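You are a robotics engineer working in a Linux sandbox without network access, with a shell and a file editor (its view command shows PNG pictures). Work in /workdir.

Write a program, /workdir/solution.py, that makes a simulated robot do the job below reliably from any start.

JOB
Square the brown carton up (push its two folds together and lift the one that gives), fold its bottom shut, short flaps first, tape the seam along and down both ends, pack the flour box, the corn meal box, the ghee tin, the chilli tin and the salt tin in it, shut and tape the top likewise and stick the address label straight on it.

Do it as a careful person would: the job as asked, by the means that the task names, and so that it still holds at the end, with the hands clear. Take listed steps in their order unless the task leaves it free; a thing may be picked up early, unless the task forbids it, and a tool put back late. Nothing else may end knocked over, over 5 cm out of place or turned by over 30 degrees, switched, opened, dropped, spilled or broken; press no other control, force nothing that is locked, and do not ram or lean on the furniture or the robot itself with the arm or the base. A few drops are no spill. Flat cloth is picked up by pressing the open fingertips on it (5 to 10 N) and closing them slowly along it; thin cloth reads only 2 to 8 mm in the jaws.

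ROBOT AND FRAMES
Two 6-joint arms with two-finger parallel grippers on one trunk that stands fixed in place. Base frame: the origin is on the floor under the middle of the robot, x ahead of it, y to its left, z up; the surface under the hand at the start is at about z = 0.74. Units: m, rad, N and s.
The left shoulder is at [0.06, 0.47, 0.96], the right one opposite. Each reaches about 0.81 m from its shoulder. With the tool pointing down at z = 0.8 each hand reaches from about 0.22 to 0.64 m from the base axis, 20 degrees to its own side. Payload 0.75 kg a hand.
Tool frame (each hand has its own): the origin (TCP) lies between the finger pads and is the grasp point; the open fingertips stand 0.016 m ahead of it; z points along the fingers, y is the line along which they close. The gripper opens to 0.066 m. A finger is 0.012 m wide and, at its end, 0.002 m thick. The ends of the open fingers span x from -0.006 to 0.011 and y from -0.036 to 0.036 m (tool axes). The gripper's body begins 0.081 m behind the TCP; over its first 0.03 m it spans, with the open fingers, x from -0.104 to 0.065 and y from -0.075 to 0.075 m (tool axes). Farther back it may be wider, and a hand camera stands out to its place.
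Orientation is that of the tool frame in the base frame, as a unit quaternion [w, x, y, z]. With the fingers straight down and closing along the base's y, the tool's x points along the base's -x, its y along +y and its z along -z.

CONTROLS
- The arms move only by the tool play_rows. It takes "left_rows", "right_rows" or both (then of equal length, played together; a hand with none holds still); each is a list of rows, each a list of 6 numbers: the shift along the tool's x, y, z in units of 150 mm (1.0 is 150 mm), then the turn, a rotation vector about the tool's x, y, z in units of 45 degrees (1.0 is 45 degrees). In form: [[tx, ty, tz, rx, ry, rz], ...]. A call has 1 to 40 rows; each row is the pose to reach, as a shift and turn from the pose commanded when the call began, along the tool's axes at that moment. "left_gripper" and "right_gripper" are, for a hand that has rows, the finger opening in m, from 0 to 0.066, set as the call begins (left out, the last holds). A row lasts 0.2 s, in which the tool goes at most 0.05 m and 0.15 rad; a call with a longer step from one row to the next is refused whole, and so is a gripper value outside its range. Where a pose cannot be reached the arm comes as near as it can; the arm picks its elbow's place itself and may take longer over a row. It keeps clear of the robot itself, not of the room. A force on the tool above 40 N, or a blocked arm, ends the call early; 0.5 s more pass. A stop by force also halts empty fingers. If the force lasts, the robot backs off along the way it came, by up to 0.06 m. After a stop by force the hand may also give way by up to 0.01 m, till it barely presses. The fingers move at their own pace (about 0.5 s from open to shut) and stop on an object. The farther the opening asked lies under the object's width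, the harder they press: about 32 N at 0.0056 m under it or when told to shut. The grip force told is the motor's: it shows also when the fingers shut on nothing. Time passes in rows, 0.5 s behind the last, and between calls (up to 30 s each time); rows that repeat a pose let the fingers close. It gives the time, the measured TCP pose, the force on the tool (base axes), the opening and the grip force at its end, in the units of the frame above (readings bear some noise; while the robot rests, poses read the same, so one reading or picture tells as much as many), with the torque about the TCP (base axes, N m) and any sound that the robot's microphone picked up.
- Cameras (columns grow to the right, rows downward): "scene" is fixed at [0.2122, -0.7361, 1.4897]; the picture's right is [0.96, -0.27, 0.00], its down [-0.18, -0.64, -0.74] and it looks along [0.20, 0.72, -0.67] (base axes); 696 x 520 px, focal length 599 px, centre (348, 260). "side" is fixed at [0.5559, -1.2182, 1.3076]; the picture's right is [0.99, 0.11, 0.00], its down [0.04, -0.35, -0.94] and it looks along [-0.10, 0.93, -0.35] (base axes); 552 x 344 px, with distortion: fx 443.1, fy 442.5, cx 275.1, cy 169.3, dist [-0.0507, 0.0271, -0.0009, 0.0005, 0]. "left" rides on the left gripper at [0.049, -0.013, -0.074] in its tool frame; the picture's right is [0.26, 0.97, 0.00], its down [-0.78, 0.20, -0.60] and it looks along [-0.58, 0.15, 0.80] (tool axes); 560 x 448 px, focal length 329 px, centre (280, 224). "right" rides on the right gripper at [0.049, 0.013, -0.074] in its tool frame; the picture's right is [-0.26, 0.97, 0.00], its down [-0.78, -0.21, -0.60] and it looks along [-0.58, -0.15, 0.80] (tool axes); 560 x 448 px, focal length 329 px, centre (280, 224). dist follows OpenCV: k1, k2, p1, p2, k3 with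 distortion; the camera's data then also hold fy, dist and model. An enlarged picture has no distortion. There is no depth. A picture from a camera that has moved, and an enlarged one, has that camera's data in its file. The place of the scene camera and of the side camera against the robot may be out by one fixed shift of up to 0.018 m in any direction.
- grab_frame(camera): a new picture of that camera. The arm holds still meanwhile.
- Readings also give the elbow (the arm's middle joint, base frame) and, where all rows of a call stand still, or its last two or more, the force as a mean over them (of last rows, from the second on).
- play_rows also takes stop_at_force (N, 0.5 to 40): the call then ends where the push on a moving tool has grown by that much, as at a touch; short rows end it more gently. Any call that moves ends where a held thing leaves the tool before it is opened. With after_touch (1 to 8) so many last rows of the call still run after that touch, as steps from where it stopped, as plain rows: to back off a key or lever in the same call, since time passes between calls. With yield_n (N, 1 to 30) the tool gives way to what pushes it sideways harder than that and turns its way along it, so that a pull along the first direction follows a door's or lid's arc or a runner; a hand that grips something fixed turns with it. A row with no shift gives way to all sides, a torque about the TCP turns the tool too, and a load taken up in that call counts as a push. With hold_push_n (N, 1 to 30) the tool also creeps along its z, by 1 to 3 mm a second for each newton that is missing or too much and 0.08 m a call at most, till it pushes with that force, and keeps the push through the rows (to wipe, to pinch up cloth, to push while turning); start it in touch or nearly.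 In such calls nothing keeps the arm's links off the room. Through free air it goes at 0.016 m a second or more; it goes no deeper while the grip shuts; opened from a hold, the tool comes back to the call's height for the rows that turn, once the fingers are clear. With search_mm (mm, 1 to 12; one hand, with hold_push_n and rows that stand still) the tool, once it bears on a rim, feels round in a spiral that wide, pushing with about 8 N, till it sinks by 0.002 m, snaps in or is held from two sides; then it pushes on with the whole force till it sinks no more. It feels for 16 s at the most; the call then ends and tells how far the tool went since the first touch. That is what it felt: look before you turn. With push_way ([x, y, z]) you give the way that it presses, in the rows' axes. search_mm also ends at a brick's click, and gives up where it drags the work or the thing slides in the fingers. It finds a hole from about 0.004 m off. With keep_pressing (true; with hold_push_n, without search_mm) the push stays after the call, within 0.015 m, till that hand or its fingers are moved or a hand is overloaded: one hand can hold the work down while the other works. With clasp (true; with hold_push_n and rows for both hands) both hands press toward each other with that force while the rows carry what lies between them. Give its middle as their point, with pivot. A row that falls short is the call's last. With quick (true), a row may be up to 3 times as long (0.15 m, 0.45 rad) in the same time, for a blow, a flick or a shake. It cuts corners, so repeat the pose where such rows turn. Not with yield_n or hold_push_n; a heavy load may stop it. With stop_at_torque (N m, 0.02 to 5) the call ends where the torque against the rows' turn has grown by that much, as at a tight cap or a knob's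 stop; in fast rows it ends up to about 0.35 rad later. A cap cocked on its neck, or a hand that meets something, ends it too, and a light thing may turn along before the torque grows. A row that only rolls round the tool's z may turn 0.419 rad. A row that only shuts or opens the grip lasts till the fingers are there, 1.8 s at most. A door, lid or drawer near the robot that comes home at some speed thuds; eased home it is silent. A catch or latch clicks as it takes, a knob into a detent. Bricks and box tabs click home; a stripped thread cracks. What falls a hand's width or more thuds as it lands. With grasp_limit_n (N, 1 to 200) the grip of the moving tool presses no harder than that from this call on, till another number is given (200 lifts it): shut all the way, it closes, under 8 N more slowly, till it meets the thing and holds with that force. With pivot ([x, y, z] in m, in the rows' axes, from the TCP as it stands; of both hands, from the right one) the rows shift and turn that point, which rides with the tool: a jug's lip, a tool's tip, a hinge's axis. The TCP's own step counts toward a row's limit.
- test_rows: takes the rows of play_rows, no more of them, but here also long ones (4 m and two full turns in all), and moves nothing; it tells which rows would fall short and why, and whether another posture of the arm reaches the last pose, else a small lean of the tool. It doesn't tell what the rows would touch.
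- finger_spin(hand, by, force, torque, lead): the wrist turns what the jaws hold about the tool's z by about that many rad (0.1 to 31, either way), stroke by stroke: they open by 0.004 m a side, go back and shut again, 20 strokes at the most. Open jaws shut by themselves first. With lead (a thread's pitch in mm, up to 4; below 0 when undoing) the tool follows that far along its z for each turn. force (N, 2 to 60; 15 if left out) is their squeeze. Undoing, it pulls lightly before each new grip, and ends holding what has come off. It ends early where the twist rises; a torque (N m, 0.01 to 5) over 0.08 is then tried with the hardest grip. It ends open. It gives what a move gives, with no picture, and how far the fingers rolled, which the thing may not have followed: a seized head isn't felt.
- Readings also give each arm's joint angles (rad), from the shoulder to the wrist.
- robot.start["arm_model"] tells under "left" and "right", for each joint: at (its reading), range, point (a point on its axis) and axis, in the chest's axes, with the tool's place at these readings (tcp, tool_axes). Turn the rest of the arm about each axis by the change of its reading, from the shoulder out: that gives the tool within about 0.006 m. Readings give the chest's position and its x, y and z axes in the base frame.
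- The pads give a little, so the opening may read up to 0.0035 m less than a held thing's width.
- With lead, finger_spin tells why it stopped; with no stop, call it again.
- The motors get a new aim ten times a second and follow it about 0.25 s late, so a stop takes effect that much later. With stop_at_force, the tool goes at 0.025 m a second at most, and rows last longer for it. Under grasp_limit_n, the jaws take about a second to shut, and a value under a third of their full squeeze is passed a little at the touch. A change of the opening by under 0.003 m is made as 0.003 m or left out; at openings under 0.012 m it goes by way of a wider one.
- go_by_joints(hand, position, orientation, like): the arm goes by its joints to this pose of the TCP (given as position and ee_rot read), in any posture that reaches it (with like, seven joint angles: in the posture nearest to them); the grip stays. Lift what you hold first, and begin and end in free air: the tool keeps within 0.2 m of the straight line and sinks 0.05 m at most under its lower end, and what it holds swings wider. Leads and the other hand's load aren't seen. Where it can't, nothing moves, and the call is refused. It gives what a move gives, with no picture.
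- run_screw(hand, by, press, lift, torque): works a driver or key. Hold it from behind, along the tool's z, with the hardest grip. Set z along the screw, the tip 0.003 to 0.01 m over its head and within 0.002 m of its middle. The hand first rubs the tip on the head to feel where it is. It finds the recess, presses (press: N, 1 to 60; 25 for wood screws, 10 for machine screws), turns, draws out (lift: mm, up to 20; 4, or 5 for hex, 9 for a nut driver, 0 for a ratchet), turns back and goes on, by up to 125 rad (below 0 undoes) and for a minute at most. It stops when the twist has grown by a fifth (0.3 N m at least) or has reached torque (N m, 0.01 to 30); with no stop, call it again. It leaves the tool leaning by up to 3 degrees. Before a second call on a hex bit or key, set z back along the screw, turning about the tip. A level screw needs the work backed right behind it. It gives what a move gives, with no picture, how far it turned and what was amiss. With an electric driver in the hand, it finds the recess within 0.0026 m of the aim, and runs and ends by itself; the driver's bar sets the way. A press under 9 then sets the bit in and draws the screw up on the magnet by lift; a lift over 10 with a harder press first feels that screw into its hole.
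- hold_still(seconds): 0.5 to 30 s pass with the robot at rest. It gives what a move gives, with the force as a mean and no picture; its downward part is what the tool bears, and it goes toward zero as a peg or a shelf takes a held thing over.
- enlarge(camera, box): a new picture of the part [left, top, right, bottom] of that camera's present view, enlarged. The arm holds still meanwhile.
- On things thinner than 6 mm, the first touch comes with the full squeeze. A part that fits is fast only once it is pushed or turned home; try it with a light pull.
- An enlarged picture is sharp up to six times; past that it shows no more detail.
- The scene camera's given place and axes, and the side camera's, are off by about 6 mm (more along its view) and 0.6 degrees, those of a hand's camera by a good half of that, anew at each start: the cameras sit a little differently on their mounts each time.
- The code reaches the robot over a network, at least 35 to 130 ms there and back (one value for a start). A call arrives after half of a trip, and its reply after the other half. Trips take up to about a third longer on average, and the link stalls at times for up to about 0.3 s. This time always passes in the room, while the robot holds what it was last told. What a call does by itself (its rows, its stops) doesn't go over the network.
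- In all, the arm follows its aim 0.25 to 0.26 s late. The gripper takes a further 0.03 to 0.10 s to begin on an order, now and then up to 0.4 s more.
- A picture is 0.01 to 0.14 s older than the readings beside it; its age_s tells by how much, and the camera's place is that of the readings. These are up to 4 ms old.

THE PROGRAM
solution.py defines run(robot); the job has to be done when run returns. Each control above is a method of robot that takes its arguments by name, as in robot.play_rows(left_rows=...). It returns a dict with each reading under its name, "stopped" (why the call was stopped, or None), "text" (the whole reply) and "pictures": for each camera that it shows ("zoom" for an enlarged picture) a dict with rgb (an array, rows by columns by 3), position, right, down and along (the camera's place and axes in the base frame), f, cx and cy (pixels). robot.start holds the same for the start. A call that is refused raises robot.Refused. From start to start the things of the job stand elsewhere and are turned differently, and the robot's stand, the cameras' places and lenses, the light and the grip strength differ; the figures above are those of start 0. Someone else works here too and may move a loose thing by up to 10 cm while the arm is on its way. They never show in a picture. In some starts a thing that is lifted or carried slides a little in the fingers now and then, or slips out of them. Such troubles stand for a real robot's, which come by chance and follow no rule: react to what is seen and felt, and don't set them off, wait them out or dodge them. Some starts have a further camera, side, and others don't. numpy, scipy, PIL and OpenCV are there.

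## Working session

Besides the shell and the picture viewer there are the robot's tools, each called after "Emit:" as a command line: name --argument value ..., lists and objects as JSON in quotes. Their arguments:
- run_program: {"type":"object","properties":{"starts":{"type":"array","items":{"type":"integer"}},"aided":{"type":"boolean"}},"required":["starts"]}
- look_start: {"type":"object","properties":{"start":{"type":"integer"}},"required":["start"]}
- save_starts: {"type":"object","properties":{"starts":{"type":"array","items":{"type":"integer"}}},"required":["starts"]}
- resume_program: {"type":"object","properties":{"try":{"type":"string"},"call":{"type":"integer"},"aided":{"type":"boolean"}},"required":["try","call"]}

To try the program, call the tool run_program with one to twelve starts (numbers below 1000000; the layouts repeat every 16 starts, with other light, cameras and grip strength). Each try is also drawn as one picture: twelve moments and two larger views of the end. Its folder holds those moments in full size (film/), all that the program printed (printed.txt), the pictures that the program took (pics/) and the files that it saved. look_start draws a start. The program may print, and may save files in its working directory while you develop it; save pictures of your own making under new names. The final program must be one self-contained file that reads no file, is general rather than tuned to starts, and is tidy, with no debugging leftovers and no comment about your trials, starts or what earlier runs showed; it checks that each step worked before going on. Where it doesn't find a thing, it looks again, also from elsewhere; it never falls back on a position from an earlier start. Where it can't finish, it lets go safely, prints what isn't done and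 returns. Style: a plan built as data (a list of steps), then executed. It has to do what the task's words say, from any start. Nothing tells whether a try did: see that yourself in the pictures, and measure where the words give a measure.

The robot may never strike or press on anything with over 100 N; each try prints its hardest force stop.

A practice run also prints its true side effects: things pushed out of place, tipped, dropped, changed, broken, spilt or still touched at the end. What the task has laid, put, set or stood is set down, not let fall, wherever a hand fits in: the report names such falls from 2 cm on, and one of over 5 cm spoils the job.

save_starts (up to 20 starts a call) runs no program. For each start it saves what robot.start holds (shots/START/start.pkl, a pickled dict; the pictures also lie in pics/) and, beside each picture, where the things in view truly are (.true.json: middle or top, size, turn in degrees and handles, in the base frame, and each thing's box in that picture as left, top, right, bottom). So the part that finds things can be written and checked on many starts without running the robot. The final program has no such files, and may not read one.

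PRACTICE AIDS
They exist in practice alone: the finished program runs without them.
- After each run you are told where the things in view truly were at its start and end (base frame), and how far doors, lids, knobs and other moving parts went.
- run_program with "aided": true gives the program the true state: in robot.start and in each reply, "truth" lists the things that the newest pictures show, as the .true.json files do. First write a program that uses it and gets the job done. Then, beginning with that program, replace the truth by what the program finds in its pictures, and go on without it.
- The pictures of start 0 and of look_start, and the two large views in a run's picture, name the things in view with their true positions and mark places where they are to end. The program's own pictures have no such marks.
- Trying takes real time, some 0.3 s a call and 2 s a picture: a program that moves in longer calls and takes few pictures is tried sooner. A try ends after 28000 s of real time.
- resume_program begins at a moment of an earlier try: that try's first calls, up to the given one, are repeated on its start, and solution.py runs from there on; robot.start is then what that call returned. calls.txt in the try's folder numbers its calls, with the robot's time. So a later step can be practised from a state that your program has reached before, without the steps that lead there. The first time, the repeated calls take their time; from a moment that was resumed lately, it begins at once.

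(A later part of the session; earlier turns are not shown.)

```bash
cd /workdir/dev && wc -l *.py && cat core.py
```

```text
    41 c1.py
   358 core.py
   134 dbg.py
    38 dry.py
    22 dryhook.py
   172 j0.py
   195 j1.py
   279 j2.py
   116 j3.py
   130 j4.py
    50 j5.py
    31 mont.py
    14 off.py
    17 p1.py
    22 plan.py
   193 poses.py
    17 recal.py
    22 topv.py
    28 ut.py
    11 v1.py
    17 v2.py
     8 v3.py
    17 v4.py
     7 v5.py
     3 v6.py
   281 vis.py
    38 vt.py
  2261 total
import collections
import copy
import itertools
import math

import cv2
import numpy as np
from scipy.ndimage import map_coordinates
from scipy.spatial.transform import Rotation

rad, deg = math.radians, math.degrees
X, Y, UP = np.eye(3)
TABLE = 0.74
TIP = 0.016


class Trouble(Exception):
    """A step did not work and cannot be mended."""


# ---------------------------------------------------------------- geometry

def unit(v):
    v = np.asarray(v, float)
    return v / np.linalg.norm(v)


def heading(angle):
    return np.array([math.cos(angle), math.sin(angle), 0.0])


def wrap(angle, period=2 * math.pi):
    return (angle + period / 2) % period - period / 2


def rotm(axis, angle):
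    x, y, z = unit(axis)
    K = np.array([[0, -z, y], [z, 0, -x], [-y, x, 0]])
    return np.eye(3) + math.sin(angle) * K + (1 - math.cos(angle)) * K @ K


def rotvec(R):
    return Rotation.from_matrix(R).as_rotvec()


def pose(p, R=None):
    T = np.eye(4)
    T[:3, 3] = p
    if R is not None:
        T[:3, :3] = R
    return T


def level(p, yaw):
    return pose(p, rotm(UP, yaw))


def inv(T):
    return pose(-T[:3, :3].T @ T[:3, 3], T[:3, :3].T)


def at(T, p):
    return np.asarray(p, float) @ T[:3, :3].T + T[:3, 3]


def axes(z, y=None, x=None):
    """The rotation with this z axis whose y (or x) axis lies nearest to the one given."""
    z = unit(z)
    if y is not None:
        y = unit(np.asarray(y, float) - z * np.dot(y, z))
        return np.column_stack([np.cross(y, z), y, z])
    x = unit(np.asarray(x, float) - z * np.dot(x, z))
    return np.column_stack([x, np.cross(z, x), z])


def slant(degrees, toward):
    """The direction that leans so far from straight down toward a level one."""
    return -UP * math.cos(rad(degrees)) + np.asarray(toward) * math.sin(rad(degrees))


def tip(p, R):
    """The tool pose whose fingertips stand at p."""
    return pose(np.asarray(p, float) - TIP * R[:, 2], R)


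def shifted(T, d):
    return pose(T[:3, 3] + np.asarray(d, float), T[:3, :3])


def backed(T, d):
    return shifted(T, -d * T[:3, 2])


def swung(T, point, axis, angle):
    R = rotm(axis, angle)
    return pose(point + R @ (T[:3, 3] - point), R @ T[:3, :3])


def blend(A, B, s):
    turn = Rotation.from_rotvec(s * rotvec(A[:3, :3].T @ B[:3, :3])).as_matrix()
    return pose(A[:3, 3] + s * (B[:3, 3] - A[:3, 3]), A[:3, :3] @ turn)


def carried(T, A, B):
    """T, shifted and turned on the spot as much as it takes from A to B."""
    return pose(T[:3, 3] + B[:3, 3] - A[:3, 3], B[:3, :3] @ A[:3, :3].T @ T[:3, :3])


def twist(v):
    return pose(v[3:], Rotation.from_rotvec(v[:3]).as_matrix())


def yaw_of(T):
    return math.atan2(T[1, 0], T[0, 0])


def apart(A, B):
    return np.linalg.norm(A[:3, 3] - B[:3, 3]), np.linalg.norm(rotvec(A[:3, :3].T @ B[:3, :3]))


def camera_pose(picture):
    return pose(picture["position"], np.column_stack([picture[k] for k in ("right", "down", "along")]))


# ---------------------------------------------------------------- the arms

REACH = 0.585
JOINTS = [0, 1, 3, 4, 5, 6]
STIFFNESS = np.array([65.0, 300, 300, 30, 80, 13])
HAND = np.array([[0, 0.036, TIP], [0, -0.036, TIP], [0, 0.075, -0.078], [0, -0.075, -0.078], [0.066, 0, -0.075],
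                 [-0.11, 0, -0.10], [-0.11, 0, -0.145], [0.04, 0, -0.2], [-0.04, 0, -0.2]])


class Arm:
    """One arm: its kinematics, its readings, where it is meant to be (aim) and what it was told (cmd)."""

    def __init__(self, name, start):
        model, chest = start["arm_model"][name], np.array(start["chest position"])
        self.name = name
        self.side = 1 if name == "left" else -1
        self.zero = np.array(model["at"])[JOINTS]
        self.limits = np.array(model["range"])[JOINTS]
        self.points = np.array(model["point"])[JOINTS] + chest
        self.axes = np.array([unit(model["axis"][i]) for i in JOINTS])
        R = np.array(model["tool_axes"]).T
        self.home = pose(np.array(model["tcp"]) + chest, axes(R[:, 2], y=R[:, 1]))
        self.shoulder = self.points[1]
        self.offset, self.lens = np.zeros(6), np.zeros(6)
        self.park = pose([0.33, 0.33 * self.side, 1.03], axes(-UP, y=Y))
        self.hold(None)
        self.read(start)
        self.rebase()
        self.mount = inv(self.reading) @ camera_pose(start["pictures"][name])

    def read(self, reply):
        n = self.name
        w, x, y, z = reply[n + "_ee_rot"]
        self.reading = pose(reply[n + "_position"], Rotation.from_quat([x, y, z, w]).as_matrix())
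        self.q = np.array(reply[n + "_joint angles"])[JOINTS]
        self.T = self.corrected(self.reading, self.q, self.offset)
        self.gap = reply[n + "_finger_gap"]

    def corrected(self, T, q, offset):
        """Where the tool is when it reads T at the joint readings q, if these are out by offset."""
        return carried(T, self.fk(q - self.offset)[0], self.fk(q - self.offset + offset)[0])

    def calibrate(self, offset, lens):
        """Take over by how much the joints' readings and the place of the hand's camera are out."""
        self.aim = carried(self.aim, self.fk(self.q_aim)[0], self.fk(self.q_aim - self.offset + offset)[0])
        self.offset, self.lens = offset, lens
        self.T = self.corrected(self.reading, self.q, offset)

    def hold(self, weight, middle=(0, 0, 0), contact=(0, 0, TIP)):
        """Note what the hand carries: its weight (N), its middle and the point that it pushes with (tool frame)."""
        self.burden, self.contact = (weight or 0.0, np.array(middle, float)), np.array(contact, float)

    def rebase(self):
        self.aim, self.cmd = self.T, self.reading
        self.q_aim = self.ik(self.T, self.q)[0]
        self.slack, self.push, self.trim = np.zeros(6), np.zeros(3), np.zeros(3)

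    @property
    def tips(self):
        return at(self.T, [0, 0, TIP])

    @property
    def lag(self):
        """How far the fingertips are short of their aim."""
        return at(self.aim, [0, 0, TIP]) - self.tips

    def fk(self, q):
        R, t = np.eye(3), np.zeros(3)
        points, lines = np.empty((6, 3)), np.empty((6, 3))
        for i in range(6):
            points[i], lines[i] = R @ self.points[i] + t, R @ self.axes[i]
            R = R @ rotm(self.axes[i], q[i] + self.offset[i] - self.zero[i])
            t = points[i] - R @ self.points[i]
        return pose(t, R) @ self.home, points, lines

    def ik(self, T, q, rounds=40):
        q = np.array(q, float)
        for _ in range(rounds):
            F, points, lines = self.fk(q)
            e = np.r_[T[:3, 3] - F[:3, 3], 0.2 * rotvec(T[:3, :3] @ F[:3, :3].T)]
            if np.linalg.norm(e) < 1e-4:
                break
            J = np.vstack([np.cross(lines, F[:3, 3] - points).T, 0.2 * lines.T])
            d = J.T @ np.linalg.solve(J @ J.T + 1e-4 * np.eye(6), e)
            q = np.clip(q + d * min(1, 0.4 / np.abs(d).max()), self.limits[:, 0], self.limits[:, 1])
        return q, np.linalg.norm(e)

    def postures(self, T):
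        """The joint angles, elbow up, that reach T."""
        found = []
        for roll in (-2.2, -0.7, 0.7, 2.2):
            for bend in (-1.0, 1.0):
                for spin in (-1.6, 1.6):
                    q, miss = self.ik(T, [0.6, 0.3, 1.5, roll, bend, spin], 25)
                    if miss < 3e-4 and all(np.abs(q - other).max() > 0.1 for other in found):
                        found.append(q)
        return found

    def room(self, q, poses):
        """How far (rad) the joints stay from their limits and from a stretched wrist along poses; -1 if out of reach."""
        least, T = 1.0, self.fk(q)[0]
        for goal in poses:
            d, a = apart(T, goal)
            n = max(1, math.ceil(max(d / 0.04, a / 0.15)))
            for i in range(n):
                nxt, miss = self.ik(blend(T, goal, (i + 1) / n), q, 12)
                if miss > 3e-4 or np.abs(nxt - q).max() > 0.7:
                    return -1.0
                q = nxt
                least = min(least, (q - self.limits[:, 0]).min(), (self.limits[:, 1] - q).min(), abs(q[4]))
            T = goal
        return least

    def route(self, q_goal):
        """Poses on which the joints of the wrist turn evenly to q_goal while no part of the hand sinks on the way."""
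        ends = self.aim, self.fk(q_goal)[0]
        lowest = [at(T, HAND)[:, 2].min() for T in ends]
        n = math.ceil(max(apart(*ends)[0] / 0.035, np.abs(q_goal - self.q_aim).max() / 0.1, 1))
        poses = []
        for s in np.arange(1, n + 1) / n:
            q = self.q_aim + s * (q_goal - self.q_aim)
            for _ in range(8):
                F, points, lines = self.fk(q)
                e = blend(*ends, s)[:3, 3] - F[:3, 3]
                e[2] = lowest[0] + s * (lowest[1] - lowest[0]) - at(F, HAND)[:, 2].min()
                J = np.cross(lines[:3], F[:3, 3] - points[:3]).T
                q[:3] += np.clip(J.T @ np.linalg.solve(J @ J.T + 2e-3 * np.eye(3), e), -0.2, 0.2)
                q[2] = np.clip(q[2], 0.6, 2.8)
            poses.append(self.fk(q)[0])
        return poses[:-1] + [ends[1]]

    def span(self, T):
        """How far the wrist is from the shoulder with the tool at T."""
        return np.linalg.norm(at(T, [0, 0, -0.2]) - self.shoulder)

    def gaze(self, eye, target, down=-UP):
        """The tool pose that puts the hand's camera at eye, with target in its picture above the fingers."""
        return pose(eye, axes(np.asarray(target) - eye, y=down) @ rotm(X, -0.2)) @ inv(self.mount)

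    def give(self, way):
        """How far (m) the fingertips yield along way for each newton along it."""
        F, points, lines = self.fk(self.q_aim)
        return float(((np.cross(lines, at(F, self.contact) - points) @ way) ** 2 / STIFFNESS).sum())

    def advance(self, T, push):
        """Aim at T with this push at the fingertips; returns the pose to command, which leads by the joints' give."""
        q, _ = self.ik(shifted(T, self.trim), self.q_aim)
        F, points, lines = self.fk(q)
        lever = np.cross(lines[1], points[4] - points[1])[2]
        low = np.array([-0.003, min(0.068 * lever, -0.008), -0.016, -0.003, -0.004, -0.004])
        high = np.array([0.003, 0.010 * lever, 0.0, 0.003, 0.004, 0.004])
        give = np.cross(lines, at(F, self.contact) - points) / STIFFNESS[:, None]
        sag = np.cross(lines, at(F, self.burden[1]) - points)[:, 2] * self.burden[0] / STIFFNESS
        self.slack = np.clip(self.slack + 3 * (q - self.q_aim) + 4 * give @ (push - self.push), low, high)
        self.aim, self.q_aim, self.push = T, q, push
        return carried(shifted(T, self.trim), F, self.fk(q - self.offset + self.slack + sag + give @ push)[0])


class Bot:
    """Moves both arms through absolute poses."""

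    def __init__(self, robot):
        self.robot = robot
        self.last = robot.start
        self.L, self.R = Arm("left", robot.start), Arm("right", robot.start)
        self.arms = (self.L, self.R)

    def took(self, reply):
        self.last = reply
        for arm in self.arms:
            arm.read(reply)
        return reply

    def ready(self, arm, poses):
        """Take the arm through free air to the first of poses, in a posture from which it can follow the others."""
        arm.trim = np.zeros(3)
        for _ in range(3):
            if arm.room(arm.q_aim, poses) > 0.15:
                self.move({arm: poses[0]}, step=0.04, turn=0.13)
            else:
                scored = [(min(arm.room(q, poses), 0.3) - 0.03 * np.abs(q - arm.q).sum(), tuple(q)) for q in arm.postures(poses[0])]
                if not scored or max(scored)[0] < -0.5:
                    break
                self.move({arm: arm.route(np.array(max(scored)[1]))[:-1] + [poses[0]]}, step=0.04, turn=0.14)
            arm.q_aim = arm.ik(arm.aim, arm.q)[0]
            if apart(arm.T, poses[0])[0] < 0.03 and arm.room(arm.q_aim, poses) > 0:
                return
        raise Trouble(f"the {arm.name} arm cannot reach its work")

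    def settle(self, *arms):
        """Make up, in the moves that follow, for how far these hands rest from their aims in free air."""
        for arm in arms:
            arm.trim = np.clip(arm.trim + arm.lag, -0.02, 0.02)

    def move(self, ways, grips=None, pushes=None, step=0.03, turn=0.11, rest=0, **options):
        """Take each arm in ways through its poses, together. Returns why it was stopped, or None."""
        grips, pushes = grips or {}, pushes or {}
        ways = {arm: [w] if isinstance(w, np.ndarray) else list(w) for arm, w in ways.items()}
        for arm in list(grips) + list(pushes):
            ways.setdefault(arm, [arm.aim])
        legs = max(len(w) for w in ways.values())
        ways = {arm: [arm.aim] + w + [w[-1]] * (legs - len(w)) for arm, w in ways.items()}
        aims = {arm: [] for arm in ways}
        for i in range(legs):
            spans = [apart(w[i], w[i + 1]) for w in ways.values()]
            n = max(1, *(math.ceil(max(d / step, a / turn)) for d, a in spans))
            for arm, w in ways.items():
                aims[arm] += [blend(w[i], w[i + 1], (j + 1) / n) for j in range(n)]
        cmds = {}
        for arm, poses in aims.items():
            first, last = arm.push, np.asarray(pushes.get(arm, np.zeros(3)), float)
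            cmds[arm] = [arm.cmd] + [arm.advance(T, first + (last - first) * (j + 1) / len(poses)) for j, T in enumerate(poses)]
        rows = {arm: [] for arm in ways}
        for i in range(len(next(iter(aims.values())))):
            spans = [apart(c[i], c[i + 1]) for c in cmds.values()]
            n = max(1, *(math.ceil(max(d / min(0.048, step + 0.008), a / 0.145)) for d, a in spans))
            for arm, c in cmds.items():
                rows[arm] += [blend(c[i], c[i + 1], (j + 1) / n) for j in range(n)]
        for arm in rows:
            rows[arm] += rows[arm][-1:] * rest
        for i in range(0, len(next(iter(rows.values()))), 40):
            call = dict(options)
            for arm, poses in rows.items():
                steps = [inv(arm.cmd) @ T for T in poses[i:i + 40]]
                call[arm.name + "_rows"] = [np.r_[D[:3, 3] / 0.15, rotvec(D[:3, :3]) / (math.pi / 4)].tolist() for D in steps]
                arm.cmd = poses[i:i + 40][-1]
                if i == 0 and arm in grips:
                    call[arm.name + "_gripper"] = float(grips[arm])
            if self.took(self.robot.play_rows(**call))["stopped"]:
                for arm in rows:
                    arm.rebase()
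                break
        return self.last["stopped"]
```

```bash
cd /workdir/dev && cat j2.py && cat poses.py
```

```text
# ---------------------------------------------------------------- squaring the carton up

def make_room(job):
    """Choose where each part of the job is done, and set aside the goods that stand in the way."""
    F, sites = job.box, job.sites
    sites["squaring"] = F if ready_to_square(job) else site(job, SQUARING, range(-105, -74, 10), F)
    sites["bottom"] = site(job, TAPING[HIGH], range(155, 171, 5), level([job.near + 0.14, 0.02, TABLE], rad(155)))
    sites["shutting"] = site(job, SHUTTING, [90], sites["bottom"])
    sites["packing"] = site(job, PACKING, range(135, 171, 5), sites["bottom"])
    sites["top"] = site(job, TAPING[LOW], range(135, 171, 5), sites["packing"])
    sites["label"] = site(job, LABELLING, range(135, 171, 5), sites["top"])
    taken = np.vstack([at(C, SQUARING.outline) for C in sliding_way(job, F, sites["squaring"])]
                      + [at(sites["squaring"], hand_points(SQUARING.left)), at(sites["shutting"], rim_points(0.26, 0.3))])
    box = at(sites["packing"], rim_points(0.33, 0.27))
    in_the_way = lambda name: (clearance(taken, discs(job, [name])) < 0.015
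                               or np.linalg.norm(box - job.spots[name][:3, 3], axis=1).min() < 0.09)
    for name in sorted(filter(in_the_way, GOODS), key=lambda name: -job.spots[name][1, 3]):
        set_aside(job, name, taken[taken[:, 2] < TABLE + 0.06], box)
        job.box = None
    if job.box is None:
        job.box = F
        measure_flat(job)


def ready_to_square(job):
    return suits(job, SQUARING, job.box) and abs(wrap(yaw_of(job.box) + math.pi / 2)) < rad(20)


def sliding_way(job, F, goal):
    """Frames from F to goal on which the flat carton stays off the table's far part."""
    way = [blend(F, goal, s) for s in np.linspace(0, 1, 9)]
    return [shifted(C, min(0, job.far + 0.003 - at(C, FLAT)[..., 0].max()) * X) for C in way]


def slide_flat(job):
    """Slide and turn the flat carton, with both hands pressing on it, to where it can be squared up."""
    for _ in range(6):
        F, goal = job.box, job.sites["squaring"]
        if ready_to_square(job):
            return
        turn = np.clip(wrap(yaw_of(goal) - yaw_of(F)), -1.2, 1.2)
        way = sliding_way(job, F, level(goal[:3, 3], yaw_of(F) + turn))
        across = F[:3, :3].T @ heading(math.pi / 2 - turn / 2)

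        def hand(arm, C, z=0.0):
            p = at(C, np.clip(0.13 * arm.side * across - 0.03 * F[0, :3], [-0.14, -0.09, 0], [0.14, 0.09, 0])) + (0.008 + z) * UP
            out = (p - arm.shoulder) * [1, 1, 0]
            return tip(p, axes(slant(np.interp(np.linalg.norm(out), [0.55, 0.7], [12, 36]), unit(out)), x=-out))

        for arm in job.arms:
            job.ready(arm, [hand(arm, F, 0.13)] + [hand(arm, C) for C in way])
        job.move({arm: hand(arm, F, 0.025) for arm in job.arms}, grips={job.L: 0, job.R: 0})
        job.settle(*job.arms)
        job.move({arm: hand(arm, F) for arm in job.arms}, pushes={arm: -6 * UP for arm in job.arms}, step=0.01)
        drag = {arm: 2.5 * unit(hand(arm, way[-1])[:3, 3] - hand(arm, way[-2])[:3, 3] + 1e-6) - 6 * UP for arm in job.arms}
        job.move({arm: [hand(arm, C) for C in way[1:]] for arm in job.arms}, pushes=drag, step=0.012, rest=1)
        brief("slid")  #D
        job.move({arm: hand(arm, way[-1], 0.015) for arm in job.arms}, step=0.008)
        job.move({arm: hand(arm, way[-1], 0.15) for arm in job.arms}, grips={job.L: 0.066, job.R: 0.066})
        job.box = way[-1]
        measure_flat(job)
    if margins(job, SQUARING, [job.box]).min() < -0.012:
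        raise Trouble("the flat carton could not be slid to a clear place")


def lift_fold(job):
    """Push the folds together, lift the one that gives and lead it up till the walls stand. Returns whether they do."""
    L, R, F = job.L, job.R, job.box
    ex = F[:3, 0]
    left = lambda inward, z=0.003: F @ at_fold(1, inward, z, 14)
    right = lambda inward, z=0.003: F @ at_fold(-1, inward, z, 24)
    squeeze = lambda force: {L: force * ex, R: -force * ex}
    job.ready(L, [left(-0.012, 0.12), left(0), F @ behind_fold(90)])
    job.ready(R, [right(-0.012, 0.12), right(0), F @ under_fold(90), F @ astride(94), F @ astride(137)])
    job.move({L: left(-0.012, 0.02), R: right(-0.012, 0.02)}, grips={L: 0.04, R: 0.04})
    job.settle(L, R)
    job.move({L: left(-0.012), R: right(-0.012)}, step=0.01)
    job.move({L: left(0), R: right(0)}, pushes={L: 5 * ex, R: -5 * ex - 2 * UP}, step=0.008)
    brief("touch")  #D
    z = 0.012
    for force in (9, 11, 13, 15, 18):
        z += np.clip(TABLE + 0.024 - R.tips[2], 0, 0.012)
        job.move({L: left(0), R: right(0.185 - at(inv(F), R.tips)[0], z)}, pushes=squeeze(force), step=0.008)
        brief(f"f{force} z={mm(R.tips[2] - TABLE)} span={mm((R.tips - L.tips) @ ex)}")  #D
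        if R.tips[2] > TABLE + 0.018 or (R.tips - L.tips) @ ex < 0.345:
            break
    for angles, force in (([25], 10), ([35, 45], 5), ([58, 70, 80, 92], 4)):
        if job.last["stopped"] or (R.lag - L.lag) @ ex > 0.028:
            return False
        job.move({L: [F @ behind_fold(a) for a in angles], R: [F @ under_fold(a) for a in angles]}, pushes=squeeze(force), step=0.01)
        brief(f"to{angles[-1]} span={mm((R.tips - L.tips) @ ex)}")  #D
    return not job.last["stopped"]


def break_in(job):
    """Lead the lifted fold on past square and hold it there, so that the walls stay standing."""
    L, R, F = job.L, job.R, job.box
    ex = F[:3, 0]
    lower = at(inv(F) @ R.aim, [0, 0, TIP]) + 0.02 * Y
    job.move({R: [F @ straddling(lower, u, 36) for u in ([0.05, -1, 0.3], [0, -1, 1], [-0.5, -0.5, 0.75], [-0.75, 0, 0.68])]},
             grips={R: 0.05}, pushes={R: -4 * ex}, step=0.008, turn=0.08)
    job.move({R: F @ astride(94)}, pushes={R: -4 * ex - 8 * UP}, rest=1)
    brief("press")  #D
    job.move({L: [shifted(L.aim, -0.03 * ex + 0.04 * UP), shifted(L.aim, -0.14 * ex + 0.2 * UP)]})
    job.move({R: [F @ astride(a) for a in np.linspace(94, 137, 6)]}, pushes={R: 2.2 * ex - 6 * UP}, step=0.008)
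    brief("over")  #D
    job.wait(8)
    job.move({R: [F @ astride(a) for a in np.linspace(137, 94, 6)]}, pushes={R: -3 * UP}, step=0.008)
    job.move({R: [shifted(R.aim, 0.04 * ex + 0.012 * UP), shifted(R.aim, 0.06 * ex + 0.09 * UP)]}, step=0.012)
    brief("free")  #D


def tube(values):
    return placed(carton([0] * 4, [0] * 4, values[3], LYING))(values)


def square_up(job):
    for _ in range(4):
        slide_flat(job)
        F = job.box
        lifted = lift_fold(job)
        if lifted:
            break_in(job)
        else:
            for arm in job.arms:
                arm.rebase()
            job.move({arm: [shifted(arm.aim, 0.02 * UP - 0.01 * arm.side * F[:3, 0]), shifted(arm.aim, 0.2 * UP)] for arm in job.arms})
        job.move({}, grips={job.L: 0.066, job.R: 0.066})
        guess = values_of(shifted(F, 0.08 * F[:3, 0])) + [0.2] if lifted else values_of(F) + [rad(88)]
        job.shear = measure(job, tube, guess, [0.03, 0.03, 0.15, 0.4], 0.15 * lifted)[3]
        state("tube")  #D
        if abs(job.shear) < rad(28):
            return
    raise Trouble("the carton would not square up")


# ---------------------------------------------------------------- turning and moving the box

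def tumbling(E, goal, middle):
    """Frames on which the box turns about its middle from E to goal, just off the table."""
    corners = slab([0, 0, middle], [0.217, 0.157, 2 * middle])
    way = [blend(E @ pose(middle * UP), goal @ pose(middle * UP), s) @ pose(-middle * UP) for s in np.linspace(0, 1, 7)]
    return [shifted(C, (TABLE + 0.018 - at(C, corners)[:, 2].min()) * UP) for C in way] + [goal]


def carry_by_flap(job, arm, H, way):
    """Pinch a flap, with the tool at H in the box's frame, and lead the box through the frames of way."""
    poses = [C @ H for C in way]
    job.ready(arm, [shifted(backed(poses[0], 0.075), 0.06 * UP), backed(poses[0], 0.07)] + poses)
    job.move({arm: backed(poses[0], 0.065)}, grips={arm: 0.055})
    job.settle(arm)
    job.move({arm: poses[0]}, step=0.015)
    job.move({}, grips={arm: 0}, rest=3, grasp_limit_n=200)
    brief("pinch", arm.name[0].upper())  #D
    held = 0.0006 < arm.gap < 0.007 and not job.move({arm: poses[1:-1]}, step=0.015, turn=0.08)
    brief("over", arm.name[0].upper())  #D
    if held:
        job.move({arm: poses[-1]}, step=0.008, rest=1)
        brief("down", arm.name[0].upper())  #D
    job.move({}, grips={arm: 0.035}, rest=2)
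    job.move({arm: [backed(arm.aim, 0.07), shifted(backed(arm.aim, 0.08), 0.04 * UP)]}, step=0.02)
    job.move({}, grips={arm: 0.066})
    return held


def clasp(job, hand, way, gap):
    """Take the box between both hands, at hand(side, away) in its frame, and lead it through the frames of way."""
    arms = job.arms
    hands = lambda C, away=0: {arm: C @ hand(arm.side, away) for arm in arms}
    squeeze = lambda C: {arm: 6 * (hands(C)[arm] - hands(C, 1)[arm])[:3, 3] for arm in arms}
    for arm in arms:
        beside = hands(way[0], 0.035)[arm]
        job.ready(arm, [shifted(beside, 0.12 * UP), beside] + [hands(C)[arm] for C in way])
    job.move(hands(way[0], 0.03), grips={arm: gap for arm in arms})
    job.settle(*arms)
    job.move(hands(way[0]), pushes=squeeze(way[0]), step=0.01)
    brief("clasp")  #D
    held = sum(arm.lag @ arm.push / 6 for arm in arms) > -0.014
    if held:
        job.move({arm: [hands(C)[arm] for C in way[1:-1]] for arm in arms}, pushes=squeeze(way[-1]), step=0.015, turn=0.08)
        brief("over")  #D
        job.move(hands(way[-1]), pushes=squeeze(way[-1]), step=0.008, turn=0.08)
        brief("down")  #D
    C = way[-1 if held else 0]
    job.move(hands(C, 0.015), step=0.006)
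    job.move({arm: [T, shifted(T, (TABLE + 0.27 - T[2, 3]) * UP)] for arm, T in hands(C, 0.045).items()})
    job.move({}, grips={arm: 0.066 for arm in arms})
    return held


def bottom_up(values):
    """The box on its top flaps: x, y, yaw, the angles of the bottom's long flaps and of its short ones, and shear."""
    left, right, short, shear = values[3:]
    return placed(carton([left, short, right, short], [0] * 4, shear))(values)


def measure_bottom_up(job, B, long, short):
    """Find the box near B with its bottom flaps near these angles. Returns the angles of the long ones."""
    x = measure(job, bottom_up, values_of(B) + [rad(long), rad(long), rad(short), 0], [0.03, 0.03, 0.15, 0.2, 0.2, 0.05, 0.1], 0.25)
    check_box(job)  #D
    return np.degrees(x[3:5])


def stand_up(job):
    """Stand the tube on its top flaps, so that its bottom is up."""
    for _ in range(3):
        E, goal = job.box @ lying(job.shear), job.sites["shutting"]
        if clasp(job, at_tube, [E] + tumbling(E, goal, 0.1275), 0.042):
            measure_bottom_up(job, goal, 0, 0)
            return
        job.shear = measure(job, tube, values_of(job.box) + [job.shear], [0.03, 0.03, 0.15, 0.4], 0.15)[3]
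    raise Trouble("the carton could not be stood up")


def shift_open_box(job, name, work, short):
    """Carry the box, bottom up, by a long flap to the site of this name unless it is near enough."""
    goal = job.sites[name]
    for _ in range(3):
        B = job.box
        if abs(wrap(yaw_of(B) - yaw_of(goal))) < rad(9) and (suits(job, work, B) or apart(B, goal)[0] < 0.008):
            return
        way = [B] + [shifted(blend(B, goal, s), 0.012 * UP) for s in np.linspace(0, 1, 5)] + [goal]
        measure_bottom_up(job, goal if carry_by_flap(job, job.L, ON_LONG_FLAP, way) else B, 0, short)
    if margins(job, work, [job.box]).min() < -0.015:
        raise Trouble("the box could not be brought to a good place")


# ---------------------------------------------------------------- flaps

def follow(job, arms, stages, place, normal, force=None):
    """Lead hands through stages (angle, more force), each pushing along its normal with what it takes to keep up."""
    force = force or {arm: 0.0 for arm in arms}
    for angle, more in stages:
        n = {arm: normal(arm, angle) for arm in arms}
        if job.move({arm: place(arm, angle) for arm in arms}, pushes={arm: (force[arm] + more) * n[arm] for arm in arms}, step=0.012):
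            raise Trouble("a hand was stopped at a flap")
        for arm in arms:
            force[arm] = np.clip(force[arm] + more + 0.8 * (arm.lag @ n[arm]) / arm.give(n[arm]), 0, 14)
        state(f"{angle} " + " ".join(f"{force[arm]:.1f} {mm(arm.lag)}" for arm in arms)) if VERBOSE or (angle, more) == stages[-1] else 0  #D
    return force


def inward(B, kind):
    """The way to push a flap shut, by hand and angle."""
    return lambda arm, a: B[:3, :3] @ -(math.cos(rad(max(a, 0))) * outward(kind, arm.side) + math.sin(rad(max(a, 0))) * UP)


FOLDING = [(0, 1), (8, 4), (16, 1), (25, 0), (35, 0), (48, 0), (62, 0), (76, 0), (90, 0)]


def fold_bottom(job, kind, beyond, hold):
    """Fold a pair of the bottom's flaps in and on through the angles beyond, and hold them there for some seconds."""
    B, arms = job.box, job.arms
    place = lambda arm, angle, off=0.005: B @ bottom_flap(kind, arm.side, angle, off)
    for arm in arms:
        job.ready(arm, [shifted(place(arm, 0, 0.035), 0.05 * UP)] + [place(arm, a) for a in [0, 45, 90] + beyond])
    job.move({arm: place(arm, 0, 0.03) for arm in arms}, grips={arm: 0.05 * (kind == "long") for arm in arms})
    job.settle(*arms)
    follow(job, arms, FOLDING + [(a, 0) for a in beyond], place, inward(B, kind))
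    job.wait(hold)
    back = [(120, 0.005), (90, 0.005), (80, 0.03)] if kind == "short" else [(60, 0.005), (30, 0.02), (10, 0.035)]
    job.move({arm: [place(arm, *way) for way in back] for arm in arms}, step=0.02)
    job.move({arm: shifted(arm.aim, (TABLE + 0.29 - arm.tips[2]) * UP) for arm in arms})
    job.move({}, grips={arm: 0.066 for arm in arms})
    state("off")  #D


def fold_bottom_short(job):
    shift_open_box(job, "shutting", SHUTTING, 0)
    fold_bottom(job, "short", [105, 120, 135, 150], 10)
    measure_bottom_up(job, job.box, 0, 88)


def fold_bottom_long(job):
    shift_open_box(job, "bottom", TAPING[HIGH], 88)
    fold_bottom(job, "long", [90], 6)
    measure_bottom_up(job, job.box, 48, 88)


# ---------------------------------------------------------------- where the hands go on the carton
#
# The flat carton's frame has x toward the fold that gives. The box's frame stands on the table, with x along the
# seam toward its near end and y toward the right arm. Flap angles are in degrees from upright, inward.

HIGH, LOW = 0.1788, 0.105
ROLLER = np.array([0.141, -0.050, 0.0])
LABEL_ASIDE = 0.031


def at_fold(side, inward, z, lean):
    """A hand against the left (1) or the right (-1) fold of the flat carton."""
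    out = -side * X
    return tip((0.185 - inward) * out + z * UP, axes(slant(lean, -out), x=out))


def folds_shift(angle):
    """How far the flat carton is pushed along by the time its short walls have risen to this angle."""
    return 0.1425 * (1 - math.cos(rad(min(angle, 90)))) * np.interp(angle, [25, 60], [0, 1])


def behind_fold(angle):
    """The left hand behind the fold that stays down."""
    return at_fold(1, folds_shift(angle), np.interp(angle, [25, 35, 88], [0.004, 0.008, 0.016]), np.interp(angle, [35, 88], [14, 48]))


def under_fold(angle):
    """The right hand under the fold that rises."""
    return at_fold(-1, SHORT * (1 - math.cos(rad(angle))) + 0.002 - folds_shift(angle),
                   SHORT * math.sin(rad(angle)) - np.interp(angle, [25, 90], [0.004, 0.02]), np.interp(angle, [25, 70], [24, 36]))


def straddling(lower, toward, lean):
    """The right hand, open by 0.05, with one fingertip at lower and the other toward from it."""
    u, z = unit(toward), slant(lean, -X)
    return tip(lower + 0.025 * u, axes(z - u * (z @ u), y=u))


def astride(angle):
    """The right hand astride the lifted fold, one finger on either wall, with the short walls at this angle."""
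    a, lean = rad(angle), np.interp(angle, [100, 150], [36, 15])
    d = math.cos(a) * X + math.sin(a) * UP
    corner = np.array([0.1725 + BOARD * math.sin(a), 0.02, 2 * BOARD + 0.004]) + SHORT * d
    return straddling(corner - 0.05 * math.sin(rad(lean)) / math.sin(a) * d, slant(90 + lean, -X), lean)


def at_tube(side, away):
    """A hand against a short wall of the open tube, where it is well above the table before and after standing it up."""
    up = unit(UP - Y)
    return tip([side * (0.1086 + away), -0.04, 0.145], axes(-side * X - 0.25 * up, x=-up))


def by_flap(out, top, angle, radius, off):
    """The point at radius from a flap's hinge and off its outer face; out is the way that its wall faces."""
    t, short = rad(angle), abs(out[0]) > 0.5
    hinge = (top - 0.006) * UP + LONG / 2 * out if short else (top - 0.0025) * UP + SHORT / 2 * out
    return hinge + radius * (math.cos(t) * UP - math.sin(t) * out) + off * (math.sin(t) * UP + math.cos(t) * out)


def outward(kind, side):
    return side * X if kind == "short" else -side * Y


def bottom_flap(kind, side, angle, off=0.005):
    """A hand on the outside of a bottom flap."""
    out = outward(kind, side)
    if kind == "short":
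        R = axes(slant(np.interp(angle, [0, 60, 90, 130], [35, 30, 15, 8]), -out), y=X)
        return tip(by_flap(out, HIGH, angle, np.interp(angle, [0, 90, 130], [0.06, 0.047, 0.04]), off), R)
    return tip(by_flap(out, HIGH, angle, np.interp(angle, [30, 90], [0.064, 0.05]), off), axes(slant(50, -out), x=out))


def top_hand(kind, side, angle):
    """How a hand is turned, and how far it keeps aside, at a top flap."""
    out = outward(kind, side)
    if kind == "long":
        return axes(slant(np.interp(angle, [-12, 20, 70], [0, 20, 28]), -out), x=out), 0.032 * side * X
    if side > 0:
        return axes(slant(np.interp(angle, [-12, 10, 120], [5, 25, 15]), -X), x=-Y), -0.01 * Y
    return axes(unit(slant(22, -Y) + 0.1 * X), x=Y), -0.01 * Y


def top_flap(kind, side, angle, off=0.005):
    """A hand on the outside of a top flap."""
    out, (R, aside) = outward(kind, side), top_hand(kind, side, angle)
    if angle > 0:
        return tip(by_flap(out, LOW, angle, np.interp(angle, [30, 90], [0.062, 0.05 if kind == "long" else 0.045]), off) + aside, R)
    return tip(by_flap(out, LOW, angle, FLAP, 0) - 0.016 * UP + (off + 0.003) * out + aside, R)


def inside_flap(kind, side, angle, off=0.004):
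    """A hand on the inside of a top flap."""
    out, (R, aside) = outward(kind, side), top_hand(kind, side, 20)
    if kind == "long":
        R, aside = axes(slant(28, -out), x=out), 0 * X
        off += max(0, 0.017 * math.tan(rad(28 + angle)))
    return tip(by_flap(out, LOW, angle, np.interp(-angle, [90, 125], [0.06, 0.055]), -off) + aside, R)


def over_seam(top, z, s=0.035):
    """The left hand astride the seam, on both long flaps."""
    return tip([s, 0, top + z], axes(slant(20, -X), x=X))


def beside_seam(top, z):
    """The left hand on its own side of the lid, out of the gun's way."""
    return tip([0, -0.05, top + z], axes(slant(48, Y), x=-Y))


def presser(yaw, s, z):
    """The left hand with its fingertips on the far short flap and its body over the near one; yaw is the box's."""
    toward = heading(rad(146) - yaw + math.pi)
    return tip([s, -0.055, LOW - 0.006 + z], axes(slant(46, toward), x=np.cross(toward, UP)))


def at_full_box(side, away):
    """A hand against a long wall of the upright box."""
    return tip([0, -side * (0.0816 + away), 0.065], axes(slant(30, side * Y), x=-side * Y))


def at_wall(side, away):
    """A hand that lies level against a long wall while the bottom is up."""
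    T = tip([0, -side * (0.0786 + away), 0], axes(slant(87, side * Y), x=-UP))
    return shifted(swung(T, np.zeros(3), Y, rad(45)), [0.035, 0, 0.145])


def on_gun(lean, x):
    """The right hand on the handle, in the frame of the gun: x toward the roller, z through the roll's hub."""
    return tip([x, -0.0167, -0.026], axes(slant(lean, X), y=-Y))


def gun_at(top, s, z, pitch, yaw=0, aside=0):
    """The gun with its roller at s along the seam and z over the lid, its handle pitched toward the near end."""
    R = rotm(UP, rad(yaw)) @ rotm(Y, rad(pitch)) @ np.column_stack([-UP, -X, Y])
    return pose(np.array([s, aside, top + z]) - R @ ROLLER, R)


def laying(angle, z=0.0):
    """The right hand with the label's near end, while its far end is on the lid and it slopes at this angle."""
    return tip([-0.057 + 0.104 * math.cos(rad(angle)), LABEL_ASIDE, LOW + 0.104 * math.sin(rad(angle)) + z], axes(slant(48, -X), y=-UP))


def on_lid(s, z, aside=0.0):
    """A hand that presses on the label."""
    return tip([s, LABEL_ASIDE + aside, LOW + z], axes(slant(12, -Y), x=Y))


def both_hands(poses):
    return poses(1), poses(-1)


def lying(shear):
    """The box's frame, in that of the open tube, such that its short walls are where the hands take the tube's."""
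    R = np.column_stack([-X, -UP, -Y])
    return pose([0.04 * math.tan(shear), 0, 0.0786 * math.cos(shear)] - R @ [0, 0, 0.1275], R)


def on_end(angle, height):
    """The box's frame, in the one that it had bottom up, when tipped over its far end with its middle at this height."""
    return pose(height * UP, rotm(Y, -rad(angle))) @ pose(-0.1 * UP)


def grip_of(name, lean):
    """The tool's pose on one of the goods, whose x axis points to the wrist's side."""
    return tip([0, 0, THINGS[name].size[2] - 0.019], axes(slant(lean, -X), x=X))


ON_LONG_FLAP = tip([0, -0.0768, HIGH + 0.045], axes(slant(35, -X), y=-Y))
ON_SHORT_FLAP = tip([0.105, 0, 0.03], axes(-slant(35, Y), y=-X))
ON_LABEL = tip([-0.047, 0, 0], axes(slant(52, X), y=-UP))
OVERTURNED = pose(HIGH * UP, rotm(Y, math.pi))
ON_HANDLE, SAGGED = on_gun(30, -0.04), on_gun(46, -0.038)
GUN_PLACES = [(-0.14, -0.04, -4), (-0.122, -0.01, -4), (-0.118, 0.022, 15), (0.122, -0.03, 58, 13, -0.013)]
SLOTS = [(level([-0.058, 0.031, 0.0072], rad(-40)), 15), (level([-0.058, -0.035, 0.0072], rad(40)), 15), (level([-0.008, 0, 0.0072], 0), 15),
         (level([0.053, 0, 0.0072], rad(90)), 0), (level([0.053, 0, 0.0492], rad(90)), 0)]

SQUARING = Work([at_fold(1, -0.012, 0.003, 14), behind_fold(90), shifted(lying(0) @ at_tube(1, 0.035), 0.07 * X)],
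                [at_fold(-1, -0.012, 0.003, 24), under_fold(40), astride(94), astride(137), shifted(lying(0) @ at_tube(-1, 0.035), 0.07 * X),
                 straddling([0.18, 0.02, 0.13], [0, -1, 1], 36)], rim_points(0.36, 0.26), 0.085)
SHUTTING = Work(*both_hands(lambda side: [bottom_flap("short", side, a) for a in (0, 90, 150)] + [at_tube(side, 0.04)] + [ON_LONG_FLAP] * (side > 0)),
                rim_points(0.22, 0.17), 0.09)
TAPING = {top: Work([over_seam(top, 0.06), beside_seam(top, 0)], [gun_at(top, *place) @ SAGGED for place in GUN_PLACES],
                    np.vstack([rim_points(0.217, 0.157), [-0.2, 0, top]]), 0.055) for top in (HIGH, LOW)}
TAPING[HIGH].left.extend([bottom_flap("long", 1, 90), at_wall(1, 0.035), on_end(90, 0.1086) @ at_wall(1, 0.02)])
TAPING[HIGH].right.extend([bottom_flap("long", -1, 90), at_wall(-1, 0.035), on_end(90, 0.1086) @ at_wall(-1, 0.04)])
PACKING = Work(*both_hands(lambda side: [place(kind, side, a) for kind in ("long", "short")
                                         for place, a in ((inside_flap, 0), (inside_flap, -102), (top_flap, -55), (top_flap, 90))]
                           + [shifted(F @ grip_of("ghee tin", lean), 0.13 * UP) for F, lean in SLOTS if side > 0]
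                           + [OVERTURNED @ ON_SHORT_FLAP] * (side < 0)),
               np.vstack([rim_points(0.217, 0.157), rim_points(0.37, 0.15, 0.085), rim_points(0.21, 0.31, 0.085)]), 0.075)
LABELLING = Work([], [laying(50, 0.05), laying(0), on_lid(-0.05, 0.03), on_lid(0.05, 0.03)], rim_points(0.217, 0.157), 0.05)
```

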